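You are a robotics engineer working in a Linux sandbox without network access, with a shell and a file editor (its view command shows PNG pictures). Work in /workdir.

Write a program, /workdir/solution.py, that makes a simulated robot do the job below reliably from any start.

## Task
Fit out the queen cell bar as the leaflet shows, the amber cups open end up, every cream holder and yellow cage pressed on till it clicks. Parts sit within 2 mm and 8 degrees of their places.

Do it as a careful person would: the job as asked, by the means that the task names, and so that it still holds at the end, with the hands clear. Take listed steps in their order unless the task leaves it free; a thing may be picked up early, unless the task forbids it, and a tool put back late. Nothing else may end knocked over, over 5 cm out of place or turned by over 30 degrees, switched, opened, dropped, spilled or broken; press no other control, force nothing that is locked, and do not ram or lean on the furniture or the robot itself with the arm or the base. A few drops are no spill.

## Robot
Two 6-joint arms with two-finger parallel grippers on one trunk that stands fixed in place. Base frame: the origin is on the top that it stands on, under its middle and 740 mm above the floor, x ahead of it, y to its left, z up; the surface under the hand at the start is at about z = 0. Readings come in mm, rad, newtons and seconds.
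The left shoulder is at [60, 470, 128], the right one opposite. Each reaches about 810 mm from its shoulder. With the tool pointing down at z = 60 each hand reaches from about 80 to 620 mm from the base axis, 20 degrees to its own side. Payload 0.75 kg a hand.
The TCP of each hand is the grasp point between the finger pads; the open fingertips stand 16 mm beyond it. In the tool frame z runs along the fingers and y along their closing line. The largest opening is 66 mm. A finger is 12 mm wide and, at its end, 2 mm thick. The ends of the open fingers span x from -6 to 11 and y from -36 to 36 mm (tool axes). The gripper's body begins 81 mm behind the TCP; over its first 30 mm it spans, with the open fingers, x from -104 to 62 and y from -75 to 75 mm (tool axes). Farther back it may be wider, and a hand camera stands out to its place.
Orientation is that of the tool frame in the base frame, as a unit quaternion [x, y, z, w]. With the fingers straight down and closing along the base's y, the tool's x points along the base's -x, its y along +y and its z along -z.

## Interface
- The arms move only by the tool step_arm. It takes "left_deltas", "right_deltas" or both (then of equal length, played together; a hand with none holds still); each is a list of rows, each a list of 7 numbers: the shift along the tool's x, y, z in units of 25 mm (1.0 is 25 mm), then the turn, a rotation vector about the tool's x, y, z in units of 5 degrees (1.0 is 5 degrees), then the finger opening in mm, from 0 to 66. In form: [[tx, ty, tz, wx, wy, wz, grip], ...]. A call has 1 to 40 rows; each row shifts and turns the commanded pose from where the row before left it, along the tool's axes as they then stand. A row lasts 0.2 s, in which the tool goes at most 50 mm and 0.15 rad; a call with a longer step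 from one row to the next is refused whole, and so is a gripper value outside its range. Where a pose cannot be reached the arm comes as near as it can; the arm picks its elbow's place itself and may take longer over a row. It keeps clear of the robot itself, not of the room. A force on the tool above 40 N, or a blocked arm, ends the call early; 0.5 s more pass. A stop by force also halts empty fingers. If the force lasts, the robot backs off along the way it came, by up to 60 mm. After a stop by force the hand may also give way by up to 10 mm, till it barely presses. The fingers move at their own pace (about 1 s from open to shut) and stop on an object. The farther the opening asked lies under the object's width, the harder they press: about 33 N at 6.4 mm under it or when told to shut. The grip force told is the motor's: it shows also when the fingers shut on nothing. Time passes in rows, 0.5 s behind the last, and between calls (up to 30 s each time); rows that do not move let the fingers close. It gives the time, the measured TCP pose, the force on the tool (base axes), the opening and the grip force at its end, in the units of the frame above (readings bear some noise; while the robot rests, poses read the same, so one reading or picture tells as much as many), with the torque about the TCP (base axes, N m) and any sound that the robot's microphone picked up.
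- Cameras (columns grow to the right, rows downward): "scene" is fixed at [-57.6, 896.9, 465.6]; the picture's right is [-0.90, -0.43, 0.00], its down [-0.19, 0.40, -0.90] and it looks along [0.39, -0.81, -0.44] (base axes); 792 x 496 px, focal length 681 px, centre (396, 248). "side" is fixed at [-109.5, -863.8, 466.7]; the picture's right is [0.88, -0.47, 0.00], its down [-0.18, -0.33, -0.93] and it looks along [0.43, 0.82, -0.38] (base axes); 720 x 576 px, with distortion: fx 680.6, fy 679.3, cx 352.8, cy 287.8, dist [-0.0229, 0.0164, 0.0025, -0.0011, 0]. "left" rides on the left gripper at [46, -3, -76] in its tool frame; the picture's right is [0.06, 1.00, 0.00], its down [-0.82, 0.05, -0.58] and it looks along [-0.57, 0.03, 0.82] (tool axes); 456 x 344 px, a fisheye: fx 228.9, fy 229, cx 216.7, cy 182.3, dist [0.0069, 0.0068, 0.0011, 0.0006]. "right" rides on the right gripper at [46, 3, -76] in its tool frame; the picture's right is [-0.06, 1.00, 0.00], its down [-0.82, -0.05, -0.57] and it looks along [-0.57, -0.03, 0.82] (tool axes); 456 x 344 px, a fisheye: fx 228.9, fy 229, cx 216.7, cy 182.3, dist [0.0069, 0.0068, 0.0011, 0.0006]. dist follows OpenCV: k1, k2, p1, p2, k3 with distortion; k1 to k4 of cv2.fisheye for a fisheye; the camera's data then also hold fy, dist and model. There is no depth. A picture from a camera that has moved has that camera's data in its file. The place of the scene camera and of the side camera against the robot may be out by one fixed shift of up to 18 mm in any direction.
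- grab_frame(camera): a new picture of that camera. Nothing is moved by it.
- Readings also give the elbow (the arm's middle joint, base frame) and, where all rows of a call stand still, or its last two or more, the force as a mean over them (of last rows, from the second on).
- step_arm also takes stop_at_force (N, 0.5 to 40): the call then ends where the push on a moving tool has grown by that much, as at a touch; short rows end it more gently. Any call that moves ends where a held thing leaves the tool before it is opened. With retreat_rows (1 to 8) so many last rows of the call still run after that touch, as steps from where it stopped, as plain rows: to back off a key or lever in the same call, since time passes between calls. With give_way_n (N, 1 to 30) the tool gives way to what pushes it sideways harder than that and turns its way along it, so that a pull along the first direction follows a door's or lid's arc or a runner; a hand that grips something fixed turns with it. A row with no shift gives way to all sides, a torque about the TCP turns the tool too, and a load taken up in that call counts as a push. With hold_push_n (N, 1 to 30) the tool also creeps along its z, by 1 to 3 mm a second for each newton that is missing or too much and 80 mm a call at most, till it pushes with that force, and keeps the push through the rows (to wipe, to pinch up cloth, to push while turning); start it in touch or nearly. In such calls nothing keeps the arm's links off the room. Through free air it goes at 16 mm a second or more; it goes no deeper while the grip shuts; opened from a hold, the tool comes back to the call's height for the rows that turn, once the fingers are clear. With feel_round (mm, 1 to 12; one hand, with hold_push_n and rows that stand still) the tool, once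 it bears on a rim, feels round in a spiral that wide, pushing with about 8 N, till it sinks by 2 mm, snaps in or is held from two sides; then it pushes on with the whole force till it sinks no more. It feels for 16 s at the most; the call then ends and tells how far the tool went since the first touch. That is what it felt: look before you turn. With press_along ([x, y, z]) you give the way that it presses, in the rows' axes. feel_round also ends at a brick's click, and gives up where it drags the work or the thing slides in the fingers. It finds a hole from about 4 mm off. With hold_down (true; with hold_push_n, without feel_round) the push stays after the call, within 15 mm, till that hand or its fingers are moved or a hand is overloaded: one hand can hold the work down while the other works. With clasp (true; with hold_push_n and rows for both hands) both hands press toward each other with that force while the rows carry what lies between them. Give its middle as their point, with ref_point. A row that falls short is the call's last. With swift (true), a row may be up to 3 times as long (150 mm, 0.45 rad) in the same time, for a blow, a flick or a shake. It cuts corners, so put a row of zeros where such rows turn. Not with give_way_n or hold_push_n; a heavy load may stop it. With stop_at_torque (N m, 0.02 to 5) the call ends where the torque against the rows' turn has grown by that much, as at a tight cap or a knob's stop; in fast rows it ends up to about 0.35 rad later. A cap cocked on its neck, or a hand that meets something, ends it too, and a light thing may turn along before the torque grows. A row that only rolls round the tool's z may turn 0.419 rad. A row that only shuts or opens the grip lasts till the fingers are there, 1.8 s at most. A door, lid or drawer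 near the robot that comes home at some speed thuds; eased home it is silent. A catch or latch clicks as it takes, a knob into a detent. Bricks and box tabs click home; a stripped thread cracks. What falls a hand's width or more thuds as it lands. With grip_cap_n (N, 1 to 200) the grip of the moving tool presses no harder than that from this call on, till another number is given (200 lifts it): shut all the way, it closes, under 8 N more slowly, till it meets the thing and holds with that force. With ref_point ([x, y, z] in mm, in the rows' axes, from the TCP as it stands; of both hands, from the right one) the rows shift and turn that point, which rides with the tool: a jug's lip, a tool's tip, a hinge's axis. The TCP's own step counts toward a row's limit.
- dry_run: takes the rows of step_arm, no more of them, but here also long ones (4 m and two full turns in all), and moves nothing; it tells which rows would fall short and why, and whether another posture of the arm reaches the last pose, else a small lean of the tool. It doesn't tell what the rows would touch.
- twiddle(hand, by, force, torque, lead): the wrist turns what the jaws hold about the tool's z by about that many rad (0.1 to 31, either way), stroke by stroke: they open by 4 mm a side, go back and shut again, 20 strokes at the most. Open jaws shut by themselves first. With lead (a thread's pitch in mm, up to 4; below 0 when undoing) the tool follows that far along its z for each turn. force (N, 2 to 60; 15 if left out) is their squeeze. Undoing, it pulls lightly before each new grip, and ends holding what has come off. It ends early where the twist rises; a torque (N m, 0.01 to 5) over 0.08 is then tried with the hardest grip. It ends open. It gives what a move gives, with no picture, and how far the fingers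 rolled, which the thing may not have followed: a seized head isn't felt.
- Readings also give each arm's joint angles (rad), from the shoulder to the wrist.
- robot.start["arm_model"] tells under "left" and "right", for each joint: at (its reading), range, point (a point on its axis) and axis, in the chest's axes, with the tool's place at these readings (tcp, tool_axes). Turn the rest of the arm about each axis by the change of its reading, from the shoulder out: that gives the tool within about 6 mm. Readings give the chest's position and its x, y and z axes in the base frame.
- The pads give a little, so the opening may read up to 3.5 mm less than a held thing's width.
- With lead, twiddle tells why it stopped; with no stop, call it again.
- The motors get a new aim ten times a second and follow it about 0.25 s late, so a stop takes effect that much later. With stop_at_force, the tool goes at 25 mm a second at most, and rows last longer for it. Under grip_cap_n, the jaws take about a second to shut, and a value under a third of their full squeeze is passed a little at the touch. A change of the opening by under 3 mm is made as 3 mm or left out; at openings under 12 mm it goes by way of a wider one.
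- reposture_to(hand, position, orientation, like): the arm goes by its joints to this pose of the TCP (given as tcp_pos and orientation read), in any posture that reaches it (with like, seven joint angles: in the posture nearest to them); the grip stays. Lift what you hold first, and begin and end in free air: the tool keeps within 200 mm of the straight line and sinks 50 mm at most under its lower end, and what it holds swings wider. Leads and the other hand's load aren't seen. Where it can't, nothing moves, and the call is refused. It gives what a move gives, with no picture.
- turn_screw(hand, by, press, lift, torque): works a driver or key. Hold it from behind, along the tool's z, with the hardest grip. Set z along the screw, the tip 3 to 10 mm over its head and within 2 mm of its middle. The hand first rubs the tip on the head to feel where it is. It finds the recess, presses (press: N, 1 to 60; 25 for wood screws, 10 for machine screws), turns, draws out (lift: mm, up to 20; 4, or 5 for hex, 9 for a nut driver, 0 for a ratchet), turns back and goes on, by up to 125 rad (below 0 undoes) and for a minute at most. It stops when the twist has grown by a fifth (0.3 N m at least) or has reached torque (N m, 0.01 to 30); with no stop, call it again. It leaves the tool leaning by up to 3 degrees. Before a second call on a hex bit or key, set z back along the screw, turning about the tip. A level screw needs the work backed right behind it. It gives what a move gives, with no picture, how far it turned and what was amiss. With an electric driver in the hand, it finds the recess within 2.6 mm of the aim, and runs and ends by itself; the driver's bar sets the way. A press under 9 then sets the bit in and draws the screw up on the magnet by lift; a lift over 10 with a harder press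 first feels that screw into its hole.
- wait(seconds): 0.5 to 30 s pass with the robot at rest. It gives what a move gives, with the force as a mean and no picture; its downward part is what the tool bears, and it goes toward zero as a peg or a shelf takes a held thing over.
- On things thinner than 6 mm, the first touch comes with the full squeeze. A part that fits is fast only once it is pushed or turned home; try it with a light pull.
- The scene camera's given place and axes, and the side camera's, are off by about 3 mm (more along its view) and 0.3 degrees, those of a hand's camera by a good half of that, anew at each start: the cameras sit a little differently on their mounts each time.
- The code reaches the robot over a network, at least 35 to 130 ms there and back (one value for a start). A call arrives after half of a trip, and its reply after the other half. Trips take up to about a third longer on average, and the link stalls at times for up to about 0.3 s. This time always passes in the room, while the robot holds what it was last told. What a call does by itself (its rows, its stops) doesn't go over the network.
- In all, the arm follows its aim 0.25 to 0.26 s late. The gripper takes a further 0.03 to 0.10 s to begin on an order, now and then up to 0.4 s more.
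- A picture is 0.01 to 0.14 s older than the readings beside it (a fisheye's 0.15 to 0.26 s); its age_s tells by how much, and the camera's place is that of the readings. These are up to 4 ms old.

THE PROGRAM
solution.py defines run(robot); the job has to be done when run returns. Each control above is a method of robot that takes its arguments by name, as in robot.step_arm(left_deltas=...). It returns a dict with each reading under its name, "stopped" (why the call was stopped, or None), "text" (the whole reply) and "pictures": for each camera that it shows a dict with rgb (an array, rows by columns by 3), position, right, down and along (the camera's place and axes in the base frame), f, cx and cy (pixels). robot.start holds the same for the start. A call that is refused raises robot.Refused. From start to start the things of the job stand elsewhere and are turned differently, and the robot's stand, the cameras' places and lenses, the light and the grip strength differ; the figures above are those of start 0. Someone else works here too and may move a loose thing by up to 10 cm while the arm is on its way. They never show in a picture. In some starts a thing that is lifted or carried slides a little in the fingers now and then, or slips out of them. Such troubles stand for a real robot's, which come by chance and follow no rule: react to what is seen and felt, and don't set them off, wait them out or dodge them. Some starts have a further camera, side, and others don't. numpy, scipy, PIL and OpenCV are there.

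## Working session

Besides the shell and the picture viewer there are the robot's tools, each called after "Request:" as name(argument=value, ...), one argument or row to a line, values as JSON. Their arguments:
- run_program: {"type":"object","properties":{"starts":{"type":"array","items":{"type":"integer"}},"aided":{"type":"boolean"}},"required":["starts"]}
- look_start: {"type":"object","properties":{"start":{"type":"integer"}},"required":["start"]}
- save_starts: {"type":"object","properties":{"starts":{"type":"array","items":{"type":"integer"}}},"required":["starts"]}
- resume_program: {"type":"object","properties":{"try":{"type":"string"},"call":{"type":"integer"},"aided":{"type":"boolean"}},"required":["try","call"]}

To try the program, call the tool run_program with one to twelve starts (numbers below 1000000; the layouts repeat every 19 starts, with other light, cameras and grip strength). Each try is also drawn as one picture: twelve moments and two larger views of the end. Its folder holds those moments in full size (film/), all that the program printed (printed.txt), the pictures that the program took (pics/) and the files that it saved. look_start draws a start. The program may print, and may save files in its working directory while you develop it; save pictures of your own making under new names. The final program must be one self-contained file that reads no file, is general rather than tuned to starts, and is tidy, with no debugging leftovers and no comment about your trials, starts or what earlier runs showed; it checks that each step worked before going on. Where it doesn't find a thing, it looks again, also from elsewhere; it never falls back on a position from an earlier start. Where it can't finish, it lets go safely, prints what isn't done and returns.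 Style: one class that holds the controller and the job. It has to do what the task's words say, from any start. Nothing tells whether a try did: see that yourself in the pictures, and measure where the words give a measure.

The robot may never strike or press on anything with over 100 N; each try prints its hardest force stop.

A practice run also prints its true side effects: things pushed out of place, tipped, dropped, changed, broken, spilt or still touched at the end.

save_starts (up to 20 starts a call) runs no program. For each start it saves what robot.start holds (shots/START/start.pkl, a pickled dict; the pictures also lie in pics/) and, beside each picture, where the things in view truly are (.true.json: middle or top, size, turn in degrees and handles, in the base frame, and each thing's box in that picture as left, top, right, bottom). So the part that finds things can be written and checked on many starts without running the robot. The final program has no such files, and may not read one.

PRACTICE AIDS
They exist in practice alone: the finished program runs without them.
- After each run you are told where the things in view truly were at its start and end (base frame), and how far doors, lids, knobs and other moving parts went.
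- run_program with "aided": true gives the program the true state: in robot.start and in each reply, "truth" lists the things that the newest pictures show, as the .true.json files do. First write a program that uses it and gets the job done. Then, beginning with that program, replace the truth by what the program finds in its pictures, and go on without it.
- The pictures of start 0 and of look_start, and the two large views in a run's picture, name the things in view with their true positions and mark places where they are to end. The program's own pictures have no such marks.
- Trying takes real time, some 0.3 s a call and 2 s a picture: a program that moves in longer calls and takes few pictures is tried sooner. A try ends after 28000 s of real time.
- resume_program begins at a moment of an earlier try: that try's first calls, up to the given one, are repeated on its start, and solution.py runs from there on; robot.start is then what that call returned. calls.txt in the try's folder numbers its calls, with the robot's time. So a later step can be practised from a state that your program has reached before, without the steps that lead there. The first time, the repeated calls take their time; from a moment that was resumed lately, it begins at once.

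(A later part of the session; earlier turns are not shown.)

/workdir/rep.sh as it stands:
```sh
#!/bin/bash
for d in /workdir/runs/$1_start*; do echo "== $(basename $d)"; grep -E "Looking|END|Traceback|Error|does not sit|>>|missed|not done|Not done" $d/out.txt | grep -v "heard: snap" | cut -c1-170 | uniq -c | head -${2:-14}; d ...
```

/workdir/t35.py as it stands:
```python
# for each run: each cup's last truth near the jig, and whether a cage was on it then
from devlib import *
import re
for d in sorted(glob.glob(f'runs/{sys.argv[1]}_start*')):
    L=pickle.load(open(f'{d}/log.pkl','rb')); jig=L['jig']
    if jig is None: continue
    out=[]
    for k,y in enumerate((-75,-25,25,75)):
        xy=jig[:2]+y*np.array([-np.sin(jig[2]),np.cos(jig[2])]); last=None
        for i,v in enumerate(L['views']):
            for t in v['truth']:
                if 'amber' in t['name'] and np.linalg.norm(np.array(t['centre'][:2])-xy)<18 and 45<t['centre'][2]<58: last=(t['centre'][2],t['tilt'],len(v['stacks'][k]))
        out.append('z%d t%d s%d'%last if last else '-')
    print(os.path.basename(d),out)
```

Request:
run_program(
  starts=[39,40,41,42,43,44,45,46,47,48,49,50],
  aided=true,
)

```text
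start 39: the program ran to its end; ended at 1913 s after 1222 calls; force stops 0; side effects: none; picture: runs/032_start39/film.png
truly, at the start (base frame, mm): amber cell cup middle [279.0, 399.0, 12.0], turned -100.0 degrees; amber cell cup middle [558.0, 266.0, 7.0], turned -80.0 degrees; amber cell cup middle [262.0, 300.0, 12.0], turned -100.0 degrees; amber cell cup middle [447.0, 248.0, 7.0], turned 115.0 degrees; cream cup holder middle [322.0, 407.0, 13.0], turned 140.0 degrees; yellow roller cage middle [465.0, -151.0, 12.0], turned -60.0 degrees; cream cup holder middle [408.0, 444.0, 8.0], turned 156.0 degrees; yellow roller cage middle [424.0, -214.0, 12.0], turned 166.0 degrees; cream cup holder middle [321.0, 290.0, 13.0], turned -100.0 degrees; yellow roller cage middle [200.0, -342.0, 12.0], turned 32.0 degrees; cream cup holder middle [376.0, -55.0, 8.0], turned -54.0 degrees; yellow roller cage middle [260.0, -412.0, 11.0], turned -67.0 degrees; green parts board middle [296.0, 320.0, 3.0], turned -100.0 degrees; peg board middle [277.0, -272.0, 11.0], turned -87.0 degrees
truly, at the end (base frame, mm): amber cell cup middle [300.0, -75.0, 52.0], turned 63.0 degrees; amber cell cup middle [300.0, 25.0, 52.0], turned -72.0 degrees; amber cell cup middle [300.0, -25.0, 51.0], turned 119.0 degrees; amber cell cup middle [300.0, 75.0, 52.0], turned 13.0 degrees; cream cup holder middle [300.0, -25.0, 42.0], turned 0.0 degrees; yellow roller cage middle [300.0, 75.0, 79.0], turned -75.0 degrees; cream cup holder middle [300.0, 25.0, 42.0], turned 16.0 degrees; yellow roller cage middle [300.0, -25.0, 79.0], turned 59.0 degrees; cream cup holder middle [300.0, 75.0, 42.0], turned 161.0 degrees; yellow roller cage middle [300.0, -74.0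, 79.0], turned -136.0 degrees; cream cup holder middle [300.0, -75.0, 42.0], turned 7.0 degrees; yellow roller cage middle [300.0, 25.0, 79.0], turned -95.0 degrees; green parts board middle [296.0, 320.0, 3.0], turned -100.0 degrees; peg board middle [277.0, -272.0, 11.0], turned -87.0 degrees

start 40: the program ran to its end; ended at 2305 s after 1348 calls; force stops 0; side effects: none; picture: runs/032_start40/film.png
truly, at the start (base frame, mm): amber cell cup middle [243.0, 248.0, 12.0], turned -147.0 degrees; amber cell cup middle [220.0, 175.0, 12.0], turned -90.0 degrees; amber cell cup middle [220.0, 125.0, 12.0], turned -90.0 degrees; amber cell cup middle [344.0, -74.0, 7.0], turned -117.0 degrees; cream cup holder middle [115.0, 237.0, 8.0], turned 7.0 degrees; yellow roller cage middle [316.0, -432.0, 12.0], turned 61.0 degrees; cream cup holder middle [280.0, 175.0, 13.0], turned -90.0 degrees; yellow roller cage middle [289.0, -378.0, 12.0], turned -34.0 degrees; cream cup holder middle [265.0, 99.0, 13.0], turned -80.0 degrees; yellow roller cage middle [302.0, -262.0, 12.0], turned 103.0 degrees; cream cup holder middle [324.0, -26.0, 8.0], turned -86.0 degrees; yellow roller cage middle [299.0, -600.0, 12.0], turned 117.0 degrees; leaflet middle [482.0, -38.0, 133.0], turned -86.0 degrees; green parts board middle [250.0, 150.0, 3.0], turned -90.0 degrees; peg board middle [195.0, -442.0, 11.0], turned -78.0 degrees
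truly, at the end (base frame, mm): amber cell cup middle [200.0, -125.0, 52.0], turned 45.0 degrees; amber cell cup middle [200.0, -175.0, 51.0], turned 28.0 degrees; amber cell cup middle [200.0, -225.0, 51.0], turned -7.0 degrees; amber cell cup middle [200.0, -75.0, 51.0], turned -17.0 degrees; cream cup holder middle [200.0, -225.0, 42.0], turned 48.0 degrees; yellow roller cage middle [200.0, -225.0, 79.0], turned 179.0 degrees; cream cup holder middle [200.0, -75.0, 42.0], turned -108.0 degrees; yellow roller cage middle [200.0, -125.0, 79.0], turned 43.0 degrees; cream cup holder middle [200.0, -175.0, 42.0], turned -17.0 degrees; yellow roller cage middle [200.0, -175.0, 79.0], turned 164.0 degrees; cream cup holder middle [200.0, -125.0, 42.0], turned -7.0 degrees; yellow roller cage middle [200.0, -75.0, 79.0], turned -161.0 degrees; peg board middle [195.0, -442.0, 11.0], turned -78.0 degrees; green parts board middle [250.0, 150.0, 3.0], turned -90.0 degrees

start 41: the program ran to its end; ended at 2129 s after 1271 calls; force stops 0; side effects: none; picture: runs/032_start41/film.png
truly, at the start (base frame, mm): amber cell cup middle [224.0, 326.0, 7.0], turned -167.0 degrees; amber cell cup middle [315.0, 224.0, 12.0], turned -91.0 degrees; amber cell cup middle [314.0, 174.0, 12.0], turned -91.0 degrees; amber cell cup middle [324.0, 72.0, 6.0], turned 4.0 degrees; cream cup holder middle [311.0, 315.0, 11.0], turned -113.0 degrees; yellow roller cage middle [358.0, -349.0, 12.0], turned -112.0 degrees; cream cup holder middle [375.0, 222.0, 13.0], turned -91.0 degrees; yellow roller cage middle [275.0, -518.0, 12.0], turned 56.0 degrees; cream cup holder middle [359.0, 169.0, 13.0], turned -138.0 degrees; yellow roller cage middle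 [176.0, -352.0, 12.0], turned 7.0 degrees; cream cup holder middle [53.0, 80.0, 8.0], turned 55.0 degrees; yellow roller cage middle [186.0, -224.0, 12.0], turned 10.0 degrees; green parts board middle [345.0, 198.0, 3.0], turned -91.0 degrees; leaflet middle [549.0, 48.0, 133.0], turned -83.0 degrees; peg board middle [308.0, -362.0, 11.0], turned -86.0 degrees
truly, at the end (base frame, mm): amber cell cup middle [200.0, 25.0, 51.0], turned -128.0 degrees; amber cell cup middle [200.0, -25.0, 51.0], turned 130.0 degrees; amber cell cup middle [200.0, -75.0, 52.0], turned -72.0 degrees; amber cell cup middle [200.0, -125.0, 51.0], turned -5.0 degrees; cream cup holder middle [200.0, -75.0, 42.0], turned -84.0 degrees; yellow roller cage middle [200.0, -125.0, 79.0], turned -165.0 degrees; cream cup holder middle [200.0, -25.0, 42.0], turned -170.0 degrees; yellow roller cage middle [200.0, -76.0, 79.0], turned 162.0 degrees; cream cup holder middle [200.0, 25.0, 42.0], turned 142.0 degrees; yellow roller cage middle [200.0, -25.0, 79.0], turned 172.0 degrees; cream cup holder middle [200.0, -125.0, 42.0], turned -167.0 degrees; yellow roller cage middle [200.0, 25.0, 79.0], turned 90.0 degrees; peg board middle [308.0, -363.0, 11.0], turned -87.0 degrees; green parts board middle [345.0, 198.0, 3.0], turned -91.0 degrees

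start 42: the program ran to its end; ended at 1724 s after 1051 calls; force stops 0; side effects: none; picture: runs/032_start42/film.png
truly, at the start (base frame, mm): amber cell cup middle [99.0, 291.0, 7.0], turned 134.0 degrees; amber cell cup middle [241.0, 219.0, 12.0], turned -72.0 degrees; amber cell cup middle [256.0, 171.0, 12.0], turned -72.0 degrees; amber cell cup middle [235.0, 52.0, 7.0], turned -18.0 degrees; cream cup holder middle [308.0, 426.0, 8.0], turned -118.0 degrees; yellow roller cage middle [306.0, -191.0, 12.0], turned -79.0 degrees; cream cup holder middle [298.0, 237.0, 13.0], turned -72.0 degrees; yellow roller cage middle [272.0, -371.0, 11.0], turned 0.0 degrees; cream cup holder middle [313.0, 189.0, 13.0], turned -72.0 degrees; yellow roller cage middle [317.0, -349.0, 12.0], turned 89.0 degrees; cream cup holder middle [222.0, 10.0, 8.0], turned -112.0 degrees; yellow roller cage middle [150.0, -301.0, 12.0], turned 82.0 degrees; leaflet middle [483.0, -3.0, 133.0], turned -89.0 degrees; green parts board middle [277.0, 204.0, 3.0], turned -72.0 degrees; peg board middle [210.0, -350.0, 11.0], turned -90.0 degrees
truly, at the end (base frame, mm): amber cell cup middle [150.0, -125.0, 52.0], turned -66.0 degrees; amber cell cup middle [150.0, -25.0, 51.0], turned -12.0 degrees; amber cell cup middle [150.0, 25.0, 52.0], turned -11.0 degrees; amber cell cup middle [150.0, -75.0, 51.0], turned 121.0 degrees; cream cup holder middle [150.0, -125.0, 42.0], turned -77.0 degrees; yellow roller cage middle [150.0, -25.0, 79.0], turned 101.0 degrees; cream cup holder middle [150.0, 25.0, 42.0], turned -112.0 degrees; yellow roller cage middle [150.0, -75.0, 79.0], turned 167.0 degrees; cream cup holder middle [150.0, -25.0, 42.0],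 turned -133.0 degrees; yellow roller cage middle [150.0, 25.0, 79.0], turned 115.0 degrees; cream cup holder middle [150.0, -75.0, 42.0], turned -170.0 degrees; yellow roller cage middle [150.0, -125.0, 79.0], turned -13.0 degrees; peg board middle [210.0, -350.0, 11.0], turned -90.0 degrees; green parts board middle [277.0, 204.0, 3.0], turned -72.0 degrees

start 43: the program ran to its end; ended at 1765 s after 1118 calls; force stops 0; side effects: none; picture: runs/032_start43/film.png
truly, at the start (base frame, mm): amber cell cup middle [313.0, 287.0, 12.0], turned -93.0 degrees; amber cell cup middle [310.0, 238.0, 12.0], turned -93.0 degrees; amber cell cup middle [307.0, 188.0, 12.0], turned -93.0 degrees; amber cell cup middle [331.0, 94.0, 8.0], turned 81.0 degrees; cream cup holder middle [97.0, 209.0, 8.0], turned 116.0 degrees; yellow roller cage middle [388.0, -223.0, 12.0], turned 85.0 degrees; cream cup holder middle [205.0, 140.0, 8.0], turned 48.0 degrees; yellow roller cage middle [338.0, -109.0, 12.0], turned 109.0 degrees; cream cup holder middle [367.0, 184.0, 13.0], turned -93.0 degrees; yellow roller cage middle [374.0, -536.0, 12.0], turned -87.0 degrees; cream cup holder middle [366.0, -26.0, 8.0], turned 83.0 degrees; yellow roller cage middle [375.0, -317.0, 12.0], turned 108.0 degrees; green parts board middle [339.0, 211.0, 3.0], turned -93.0 degrees; leaflet middle [559.0, -32.0, 133.0], turned -99.0 degrees; peg board middle [310.0, -400.0, 11.0], turned -90.0 degrees
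truly, at the end (base frame, mm): amber cell cup middle [250.0, -125.0, 52.0], turned 82.0 degrees; amber cell cup middle [250.0, -175.0, 51.0], turned 68.0 degrees; amber cell cup middle [250.0, -75.0, 51.0], turned -115.0 degrees; amber cell cup middle [250.0, -25.0, 51.0], turned 68.0 degrees; cream cup holder middle [250.0, -25.0, 42.0], turned 56.0 degrees; yellow roller cage middle [250.0, -175.0, 79.0], turned 179.0 degrees; cream cup holder middle [250.0, -125.0, 42.0], turned -51.0 degrees; yellow roller cage middle [250.0, -125.0, 79.0], turned -161.0 degrees; cream cup holder middle [250.0, -75.0, 42.0], turned 166.0 degrees; yellow roller cage middle [250.0, -25.0, 79.0], turned 159.0 degrees; cream cup holder middle [250.0, -175.0, 42.0], turned 167.0 degrees; yellow roller cage middle [250.0, -75.0, 79.0], turned -159.0 degrees; peg board middle [310.0, -400.0, 11.0], turned -90.0 degrees; green parts board middle [339.0, 211.0, 3.0], turned -93.0 degrees

start 44: the program ran to its end; ended at 1899 s after 1121 calls; force stops 0; side effects: none; picture: runs/032_start44/film.png
truly, at the start (base frame, mm): amber cell cup middle [266.0, 254.0, 12.0], turned -57.0 degrees; amber cell cup middle [258.0, 197.0, 12.0], turned 7.0 degrees; amber cell cup middle [241.0, 145.0, 12.0], turned -170.0 degrees; amber cell cup middle [285.0, 47.0, 12.0], turned -164.0 degrees; cream cup holder middle [482.0, 279.0, 8.0], turned 136.0 degrees; yellow roller cage middle [408.0, -96.0, 12.0], turned 72.0 degrees; cream cup holder middle [298.0, 187.0, 13.0], turned -87.0 degrees; yellow roller cage middle [398.0, -487.0, 12.0], turned -65.0 degrees; cream cup holder middle [117.0, -3.0, 8.0], turned -104.0 degrees; yellow roller cage middle [382.0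, -322.0, 12.0], turned 80.0 degrees; cream cup holder middle [193.0, -138.0, 8.0], turned -162.0 degrees; yellow roller cage middle [269.0, -409.0, 12.0], turned 155.0 degrees; green parts board middle [295.0, 151.0, 3.0], turned -87.0 degrees; leaflet middle [571.0, -136.0, 133.0], turned -93.0 degrees; peg board middle [320.0, -468.0, 11.0], turned -95.0 degrees
truly, at the end (base frame, mm): amber cell cup middle [250.0, -75.0, 51.0], turned -56.0 degrees; amber cell cup middle [250.0, -225.0, 51.0], turned 45.0 degrees; amber cell cup middle [250.0, -125.0, 52.0], turned -37.0 degrees; amber cell cup middle [250.0, -175.0, 51.0], turned -68.0 degrees; cream cup holder middle [250.0, -225.0, 42.0], turned 78.0 degrees; yellow roller cage middle [250.0, -125.0, 79.0], turned -8.0 degrees; cream cup holder middle [250.0, -75.0, 42.0], turned -107.0 degrees; yellow roller cage middle [250.0, -175.0, 79.0], turned 139.0 degrees; cream cup holder middle [250.0, -125.0, 42.0], turned 76.0 degrees; yellow roller cage middle [250.0, -75.0, 79.0], turned -145.0 degrees; cream cup holder middle [250.0, -175.0, 42.0], turned -163.0 degrees; yellow roller cage middle [250.0, -225.0, 79.0], turned 170.0 degrees; peg board middle [320.0, -468.0, 11.0], turned -95.0 degrees; green parts board middle [295.0, 151.0, 3.0], turned -87.0 degrees

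start 45: the program ran to its end; ended at 1976 s after 1330 calls; force stops 0; side effects: none; picture: runs/032_start45/film.png
truly, at the start (base frame, mm): amber cell cup middle [240.0, 206.0, 12.0], turned -121.0 degrees; amber cell cup middle [226.0, 178.0, 12.0], turned 162.0 degrees; amber cell cup middle [188.0, 121.0, 12.0], turned -121.0 degrees; amber cell cup middle [434.0, -2.0, 7.0], turned 149.0 degrees; cream cup holder middle [153.0, 309.0, 8.0], turned 30.0 degrees; yellow roller cage middle [298.0, -524.0, 12.0], turned 7.0 degrees; cream cup holder middle [265.0, 132.0, 13.0], turned -121.0 degrees; yellow roller cage middle [231.0, -229.0, 12.0], turned 107.0 degrees; cream cup holder middle [239.0, 89.0, 13.0], turned -121.0 degrees; yellow roller cage middle [368.0, -374.0, 11.0], turned -1.0 degrees; cream cup holder middle [464.0, -224.0, 8.0], turned -148.0 degrees; yellow roller cage middle [462.0, -393.0, 12.0], turned 175.0 degrees; green parts board middle [227.0, 126.0, 3.0], turned -121.0 degrees; peg board middle [315.0, -367.0, 11.0], turned -83.0 degrees; leaflet middle [645.0, -152.0, 133.0], turned -85.0 degrees
truly, at the end (base frame, mm): amber cell cup middle [300.0, -75.0, 51.0], turned -76.0 degrees; amber cell cup middle [300.0, -175.0, 51.0], turned -30.0 degrees; amber cell cup middle [301.0, -125.0, 52.0], turned -161.0 degrees; amber cell cup middle [300.0, -25.0, 51.0], turned -136.0 degrees; cream cup holder middle [300.0, -125.0, 42.0], turned -132.0 degrees; yellow roller cage middle [300.0, -25.0, 79.0], turned 141.0 degrees; cream cup holder middle [300.0, -25.0, 42.0], turned 178.0 degrees; yellow roller cage middle [300.0, -75.0, 79.0], turned -7.0 degrees; cream cup holder middle [300.0,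 -75.0, 42.0], turned -166.0 degrees; yellow roller cage middle [300.0, -125.0, 79.0], turned -124.0 degrees; cream cup holder middle [300.0, -175.0, 42.0], turned -88.0 degrees; yellow roller cage middle [300.0, -175.0, 79.0], turned -167.0 degrees; peg board middle [315.0, -367.0, 11.0], turned -83.0 degrees; green parts board middle [227.0, 126.0, 3.0], turned -121.0 degrees

start 46: the program ran to its end; ended at 1753 s after 1099 calls; force stops 0; side effects: none; picture: runs/032_start46/film.png
truly, at the start (base frame, mm): amber cell cup middle [261.0, 212.0, 7.0], turned 169.0 degrees; amber cell cup middle [341.0, 105.0, 12.0], turned -92.0 degrees; amber cell cup middle [339.0, 55.0, 12.0], turned -92.0 degrees; amber cell cup middle [337.0, 5.0, 12.0], turned -92.0 degrees; cream cup holder middle [460.0, 238.0, 8.0], turned -27.0 degrees; yellow roller cage middle [207.0, -334.0, 12.0], turned 122.0 degrees; cream cup holder middle [401.0, 103.0, 13.0], turned -92.0 degrees; yellow roller cage middle [338.0, -405.0, 18.0], turned -15.0 degrees; cream cup holder middle [220.0, 174.0, 8.0], turned -60.0 degrees; yellow roller cage middle [358.0, -173.0, 12.0], turned -99.0 degrees; cream cup holder middle [353.0, -120.0, 8.0], turned 175.0 degrees; yellow roller cage middle [387.0, -580.0, 12.0], turned 89.0 degrees; green parts board middle [370.0, 79.0, 3.0], turned -92.0 degrees; leaflet middle [588.0, -22.0, 133.0], turned -79.0 degrees; peg board middle [314.0, -504.0, 11.0], turned -73.0 degrees
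truly, at the end (base frame, mm): amber cell cup middle [249.0, -75.0, 51.0], turned -171.0 degrees; amber cell cup middle [250.0, -125.0, 51.0], turned 3.0 degrees; amber cell cup middle [250.0, -175.0, 51.0], turned 4.0 degrees; amber cell cup middle [250.0, -225.0, 51.0], turned 45.0 degrees; cream cup holder middle [250.0, -225.0, 42.0], turned 73.0 degrees; yellow roller cage middle [250.0, -175.0, 79.0], turned 42.0 degrees; cream cup holder middle [250.0, -75.0, 42.0], turned 8.0 degrees; yellow roller cage middle [250.0, -125.0, 79.0], turned -24.0 degrees; cream cup holder middle [250.0, -125.0, 42.0], turned -162.0 degrees; yellow roller cage middle [250.0, -75.0, 79.0], turned -80.0 degrees; cream cup holder middle [250.0, -175.0, 42.0], turned -104.0 degrees; yellow roller cage middle [250.0, -225.0, 79.0], turned 78.0 degrees; peg board middle [314.0, -503.0, 11.0], turned -73.0 degrees

start 47: the program ran to its end; ended at 2046 s after 1273 calls; force stops 0; side effects: none; picture: runs/032_start47/film.png
truly, at the start (base frame, mm): amber cell cup middle [184.0, 322.0, 12.0], turned 28.0 degrees; amber cell cup middle [170.0, 275.0, 12.0], turned -90.0 degrees; amber cell cup middle [170.0, 225.0, 12.0], turned -90.0 degrees; amber cell cup middle [122.0, 195.0, 6.0], turned 91.0 degrees; cream cup holder middle [312.0, 380.0, 8.0], turned 160.0 degrees; yellow roller cage middle [255.0, -93.0, 12.0], turned 30.0 degrees; cream cup holder middle [204.0, 265.0, 13.0], turned 3.0 degrees; yellow roller cage middle [322.0, -503.0, 12.0], turned 102.0 degrees; cream cup holder middle [312.0, 218.0, 8.0], turned -58.0 degrees; yellow roller cage middle [221.0, -351.0, 12.0], turned 155.0 degrees; cream cup holder middle [223.0, 80.0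, 8.0], turned 49.0 degrees; yellow roller cage middle [246.0, -296.0, 12.0], turned -133.0 degrees; leaflet middle [488.0, 38.0, 133.0], turned -97.0 degrees; green parts board middle [200.0, 250.0, 3.0], turned -90.0 degrees; peg board middle [314.0, -323.0, 11.0], turned -87.0 degrees
truly, at the end (base frame, mm): amber cell cup middle [150.0, -75.0, 51.0], turned 107.0 degrees; amber cell cup middle [150.0, -125.0, 52.0], turned 83.0 degrees; amber cell cup middle [150.0, -25.0, 51.0], turned -35.0 degrees; amber cell cup middle [150.0, 25.0, 52.0], turned -143.0 degrees; cream cup holder middle [150.0, -125.0, 42.0], turned 163.0 degrees; yellow roller cage middle [150.0, 25.0, 79.0], turned 155.0 degrees; cream cup holder middle [150.0, 25.0, 42.0], turned 4.0 degrees; yellow roller cage middle [150.0, -25.0, 79.0], turned 73.0 degrees; cream cup holder middle [150.0, -75.0, 42.0], turned -138.0 degrees; yellow roller cage middle [150.0, -125.0, 79.0], turned -167.0 degrees; cream cup holder middle [150.0, -25.0, 42.0], turned -12.0 degrees; yellow roller cage middle [150.0, -75.0, 79.0], turned -119.0 degrees; peg board middle [314.0, -323.0, 11.0], turned -87.0 degrees; green parts board middle [200.0, 250.0, 3.0], turned -90.0 degrees

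start 48: the program ran to its end; ended at 1900 s after 1279 calls; force stops 0; side effects: none; picture: runs/032_start48/film.png
truly, at the start (base frame, mm): amber cell cup middle [270.0, 405.0, 12.0], turned -83.0 degrees; amber cell cup middle [275.0, 355.0, 12.0], turned -83.0 degrees; amber cell cup middle [281.0, 305.0, 12.0], turned -83.0 degrees; amber cell cup middle [287.0, 256.0, 12.0], turned -83.0 degrees; cream cup holder middle [241.0, 439.0, 11.0], turned -165.0 degrees; yellow roller cage middle [167.0, -158.0, 12.0], turned 163.0 degrees; cream cup holder middle [153.0, 284.0, 8.0], turned 114.0 degrees; yellow roller cage middle [353.0, -334.0, 12.0], turned 160.0 degrees; cream cup holder middle [341.0, 312.0, 13.0], turned -83.0 degrees; yellow roller cage middle [319.0, -420.0, 12.0], turned 55.0 degrees; cream cup holder middle [59.0, 83.0, 8.0], turned -132.0 degrees; yellow roller cage middle [323.0, -239.0, 12.0], turned 116.0 degrees; green parts board middle [308.0, 333.0, 3.0], turned -83.0 degrees; leaflet middle [539.0, 64.0, 133.0], turned -77.0 degrees; peg board middle [243.0, -314.0, 11.0], turned -89.0 degrees
truly, at the end (base frame, mm): amber cell cup middle [200.0, 25.0, 51.0], turned 139.0 degrees; amber cell cup middle [200.0, -75.0, 51.0], turned 79.0 degrees; amber cell cup middle [200.0, -24.0, 52.0], turned -70.0 degrees; amber cell cup middle [200.0, 75.0, 51.0], turned 144.0 degrees; cream cup holder middle [200.0, -25.0, 42.0], turned -163.0 degrees; yellow roller cage middle [200.0, 75.0, 79.0], turned 38.0 degrees; cream cup holder middle [200.0, 25.0, 42.0], turned 114.0 degrees; yellow roller cage middle [200.0, -75.0, 79.0], turned 179.0 degrees; cream cup holder middle [200.0, 75.0, 42.0],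 turned 176.0 degrees; yellow roller cage middle [200.0, -24.0, 79.0], turned -108.0 degrees; cream cup holder middle [200.0, -75.0, 42.0], turned 130.0 degrees; yellow roller cage middle [200.0, 25.0, 79.0], turned 179.0 degrees; green parts board middle [308.0, 333.0, 3.0], turned -83.0 degrees; peg board middle [243.0, -314.0, 11.0], turned -89.0 degrees

start 49: the program ran to its end; ended at 1606 s after 1041 calls; force stops 0; side effects: none; picture: runs/032_start49/film.png
truly, at the start (base frame, mm): amber cell cup middle [388.0, 207.0, 7.0], turned 121.0 degrees; amber cell cup middle [252.0, 299.0, 12.0], turned -87.0 degrees; amber cell cup middle [254.0, 249.0, 12.0], turned -87.0 degrees; amber cell cup middle [243.0, 209.0, 12.0], turned -146.0 degrees; cream cup holder middle [331.0, 458.0, 8.0], turned 17.0 degrees; yellow roller cage middle [194.0, -310.0, 12.0], turned -106.0 degrees; cream cup holder middle [312.0, 302.0, 13.0], turned -87.0 degrees; yellow roller cage middle [389.0, -161.0, 12.0], turned -127.0 degrees; cream cup holder middle [289.0, 253.0, 13.0], turned -95.0 degrees; yellow roller cage middle [249.0, -419.0, 12.0], turned 126.0 degrees; cream cup holder middle [379.0, 70.0, 8.0], turned -99.0 degrees; yellow roller cage middle [200.0, -210.0, 12.0], turned 146.0 degrees; green parts board middle [283.0, 276.0, 3.0], turned -87.0 degrees; leaflet middle [596.0, -68.0, 133.0], turned -94.0 degrees; peg board middle [310.0, -350.0, 11.0], turned -90.0 degrees
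truly, at the end (base frame, mm): amber cell cup middle [250.0, 25.0, 51.0], turned 144.0 degrees; amber cell cup middle [250.0, -75.0, 51.0], turned 121.0 degrees; amber cell cup middle [250.0, -25.0, 51.0], turned 133.0 degrees; amber cell cup middle [250.0, -125.0, 51.0], turned -169.0 degrees; cream cup holder middle [250.0, -75.0, 42.0], turned -65.0 degrees; yellow roller cage middle [250.0, -125.0, 79.0], turned -125.0 degrees; cream cup holder middle [250.0, 25.0, 42.0], turned 172.0 degrees; yellow roller cage middle [250.0, -75.0, 79.0], turned -42.0 degrees; cream cup holder middle [250.0, -25.0, 42.0], turned -115.0 degrees; yellow roller cage middle [250.0, 25.0, 79.0], turned -42.0 degrees; cream cup holder middle [250.0, -125.0, 42.0], turned -139.0 degrees; yellow roller cage middle [250.0, -25.0, 79.0], turned 77.0 degrees; peg board middle [310.0, -350.0, 11.0], turned -90.0 degrees; green parts board middle [283.0, 276.0, 3.0], turned -87.0 degrees

start 50: the program ran to its end; ended at 1615 s after 1063 calls; force stops 0; side effects: none; picture: runs/032_start50/film.png
truly, at the start (base frame, mm): amber cell cup middle [392.0, 356.0, 7.0], turned -28.0 degrees; amber cell cup middle [182.0, 309.0, 12.0], turned -69.0 degrees; amber cell cup middle [199.0, 262.0, 12.0], turned -69.0 degrees; amber cell cup middle [307.0, 129.0, 7.0], turned 130.0 degrees; cream cup holder middle [364.0, 278.0, 8.0], turned -55.0 degrees; yellow roller cage middle [400.0, -300.0, 12.0], turned -40.0 degrees; cream cup holder middle [316.0, 337.0, 8.0], turned 114.0 degrees; yellow roller cage middle [414.0, -236.0, 12.0], turned -96.0 degrees; cream cup holder middle [255.0, 283.0, 13.0], turned -69.0 degrees; yellow roller cage middle [202.0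, -314.0, 12.0], turned -73.0 degrees; cream cup holder middle [328.0, 18.0, 8.0], turned 34.0 degrees; yellow roller cage middle [211.0, -370.0, 12.0], turned 163.0 degrees; leaflet middle [558.0, -50.0, 133.0], turned -91.0 degrees; green parts board middle [218.0, 296.0, 3.0], turned -69.0 degrees; peg board middle [310.0, -350.0, 11.0], turned -90.0 degrees
truly, at the end (base frame, mm): amber cell cup middle [250.0, -75.0, 51.0], turned 126.0 degrees; amber cell cup middle [250.0, -125.0, 51.0], turned 131.0 degrees; amber cell cup middle [250.0, -25.0, 51.0], turned 178.0 degrees; cream cup holder middle [250.0, -75.0, 42.0], turned 6.0 degrees; yellow roller cage middle [250.0, 25.0, 79.0], turned -162.0 degrees; cream cup holder middle [250.0, -25.0, 42.0], turned -8.0 degrees; yellow roller cage middle [250.0, -25.0, 79.0], turned -179.0 degrees; cream cup holder middle [250.0, 25.0, 42.0], turned -149.0 degrees; yellow roller cage middle [250.0, -75.0, 79.0], turned 162.0 degrees; cream cup holder middle [250.0, -125.0, 42.0], turned 97.0 degrees; yellow roller cage middle [250.0, -125.0, 79.0], turned 180.0 degrees; peg board middle [310.0, -350.0, 11.0], turned -90.0 degrees; green parts board middle [218.0, 296.0, 3.0], turned -69.0 degrees
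```

```bash
cd /workdir && ./rep.sh 032 12; python3 t35.py 032
```

```text
== 032_start39
      1 Looking again: the cup is no longer there.
      1 END calls 1222 views 209 t 1913 real 1501 cpu 188 [3, 3, 3, 3] maxbias [15. 15. 22. 12. 16. 19.] rss 313
== 032_start40
      1 [681 v130] missed op 0.0 lw[-0.6  0.8 -0.3]
      1 Looking again: the fingers did not get the cup.
      1 END calls 1348 views 246 t 2305 real 1824 cpu 303 [3, 3, 3, 3] maxbias [18. 18. 30. 15. 24. 24.] rss 325
== 032_start41
      1 Looking again: a cage went astray over its socket.
      1 END calls 1271 views 235 t 2129 real 1633 cpu 243 [3, 3, 3, 3] maxbias [14. 16. 25. 19. 16. 11.] rss 333
== 032_start42
      1 END calls 1051 views 199 t 1724 real 1381 cpu 187 [3, 3, 3, 3] maxbias [13. 18. 20.  9. 13. 17.] rss 312
== 032_start43
      1 END calls 1118 views 195 t 1765 real 1424 cpu 183 [3, 3, 3, 3] maxbias [10. 30. 30. 16. 24. 17.] rss 311
== 032_start44
      1 Looking again: the cage is no longer there.
      1 END calls 1121 views 222 t 1899 real 1505 cpu 217 [3, 3, 3, 3] maxbias [12. 12. 19. 14.  9. 15.] rss 323
== 032_start45
      1 A cup does not sit right; it is taken up again.
      1 END calls 1330 views 219 t 1976 real 1592 cpu 213 [3, 3, 3, 3] maxbias [25. 20. 30. 20. 19. 25.] rss 288
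== 032_start46
      1 Looking again: a cage went astray over its socket.
      1 END calls 1099 views 212 t 1753 real 1423 cpu 198 [3, 3, 3, 3] maxbias [12. 13. 14. 11. 15. 16.] rss 321
== 032_start47
      1 END calls 1273 views 218 t 2046 real 1651 cpu 245 [3, 3, 3, 3] maxbias [12. 17. 30. 30. 22. 27.] rss 312
== 032_start48
      1 A cup does not sit right; it is taken up again.
      1 Looking again: a cup went astray over its socket.
      1 END calls 1279 views 232 t 1900 real 1587 cpu 223 [3, 3, 3, 3] maxbias [13. 30. 30. 16. 16. 23.] rss 317
== 032_start49
      1 END calls 1041 views 191 t 1606 real 1353 cpu 170 [3, 3, 3, 3] maxbias [14. 14. 30. 10. 16. 24.] rss 309
== 032_start50
      1 END calls 1063 views 183 t 1616 real 1346 cpu 162 [3, 3, 3, 3] maxbias [30. 30. 30. 30. 30. 30.] rss 313
032_start39 ['z52 t1 s3', 'z51 t0 s3', 'z52 t0 s3', 'z52 t1 s3']
032_start40 ['z51 t0 s3', 'z51 t0 s3', 'z52 t0 s3', 'z51 t0 s3']
032_start41 ['z51 t0 s3', 'z52 t1 s3', 'z51 t0 s3', 'z51 t0 s3']
032_start42 ['z52 t0 s3', 'z51 t0 s3', 'z51 t0 s3', 'z52 t1 s3']
032_start43 ['z51 t0 s3', 'z52 t0 s3', 'z51 t0 s3', 'z51 t0 s3']
032_start44 ['z51 t0 s3', 'z51 t0 s3', 'z52 t1 s3', 'z51 t0 s3']
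032_start45 ['z51 t0 s3', 'z52 t1 s3', 'z51 t0 s3', 'z51 t0 s3']
032_start46 ['z51 t0 s3', 'z51 t0 s3', 'z51 t0 s3', 'z51 t0 s3']
032_start47 ['z52 t0 s3', 'z51 t0 s3', 'z51 t0 s3', 'z52 t1 s3']
032_start48 ['z51 t0 s3', 'z52 t1 s3', 'z51 t0 s3', 'z51 t0 s3']
032_start49 ['z51 t0 s3', 'z51 t0 s3', 'z51 t0 s3', 'z51 t0 s3']
032_start50 ['z51 t0 s3', 'z51 t0 s3', 'z51 t0 s3', 'z51 t0 s3']
```

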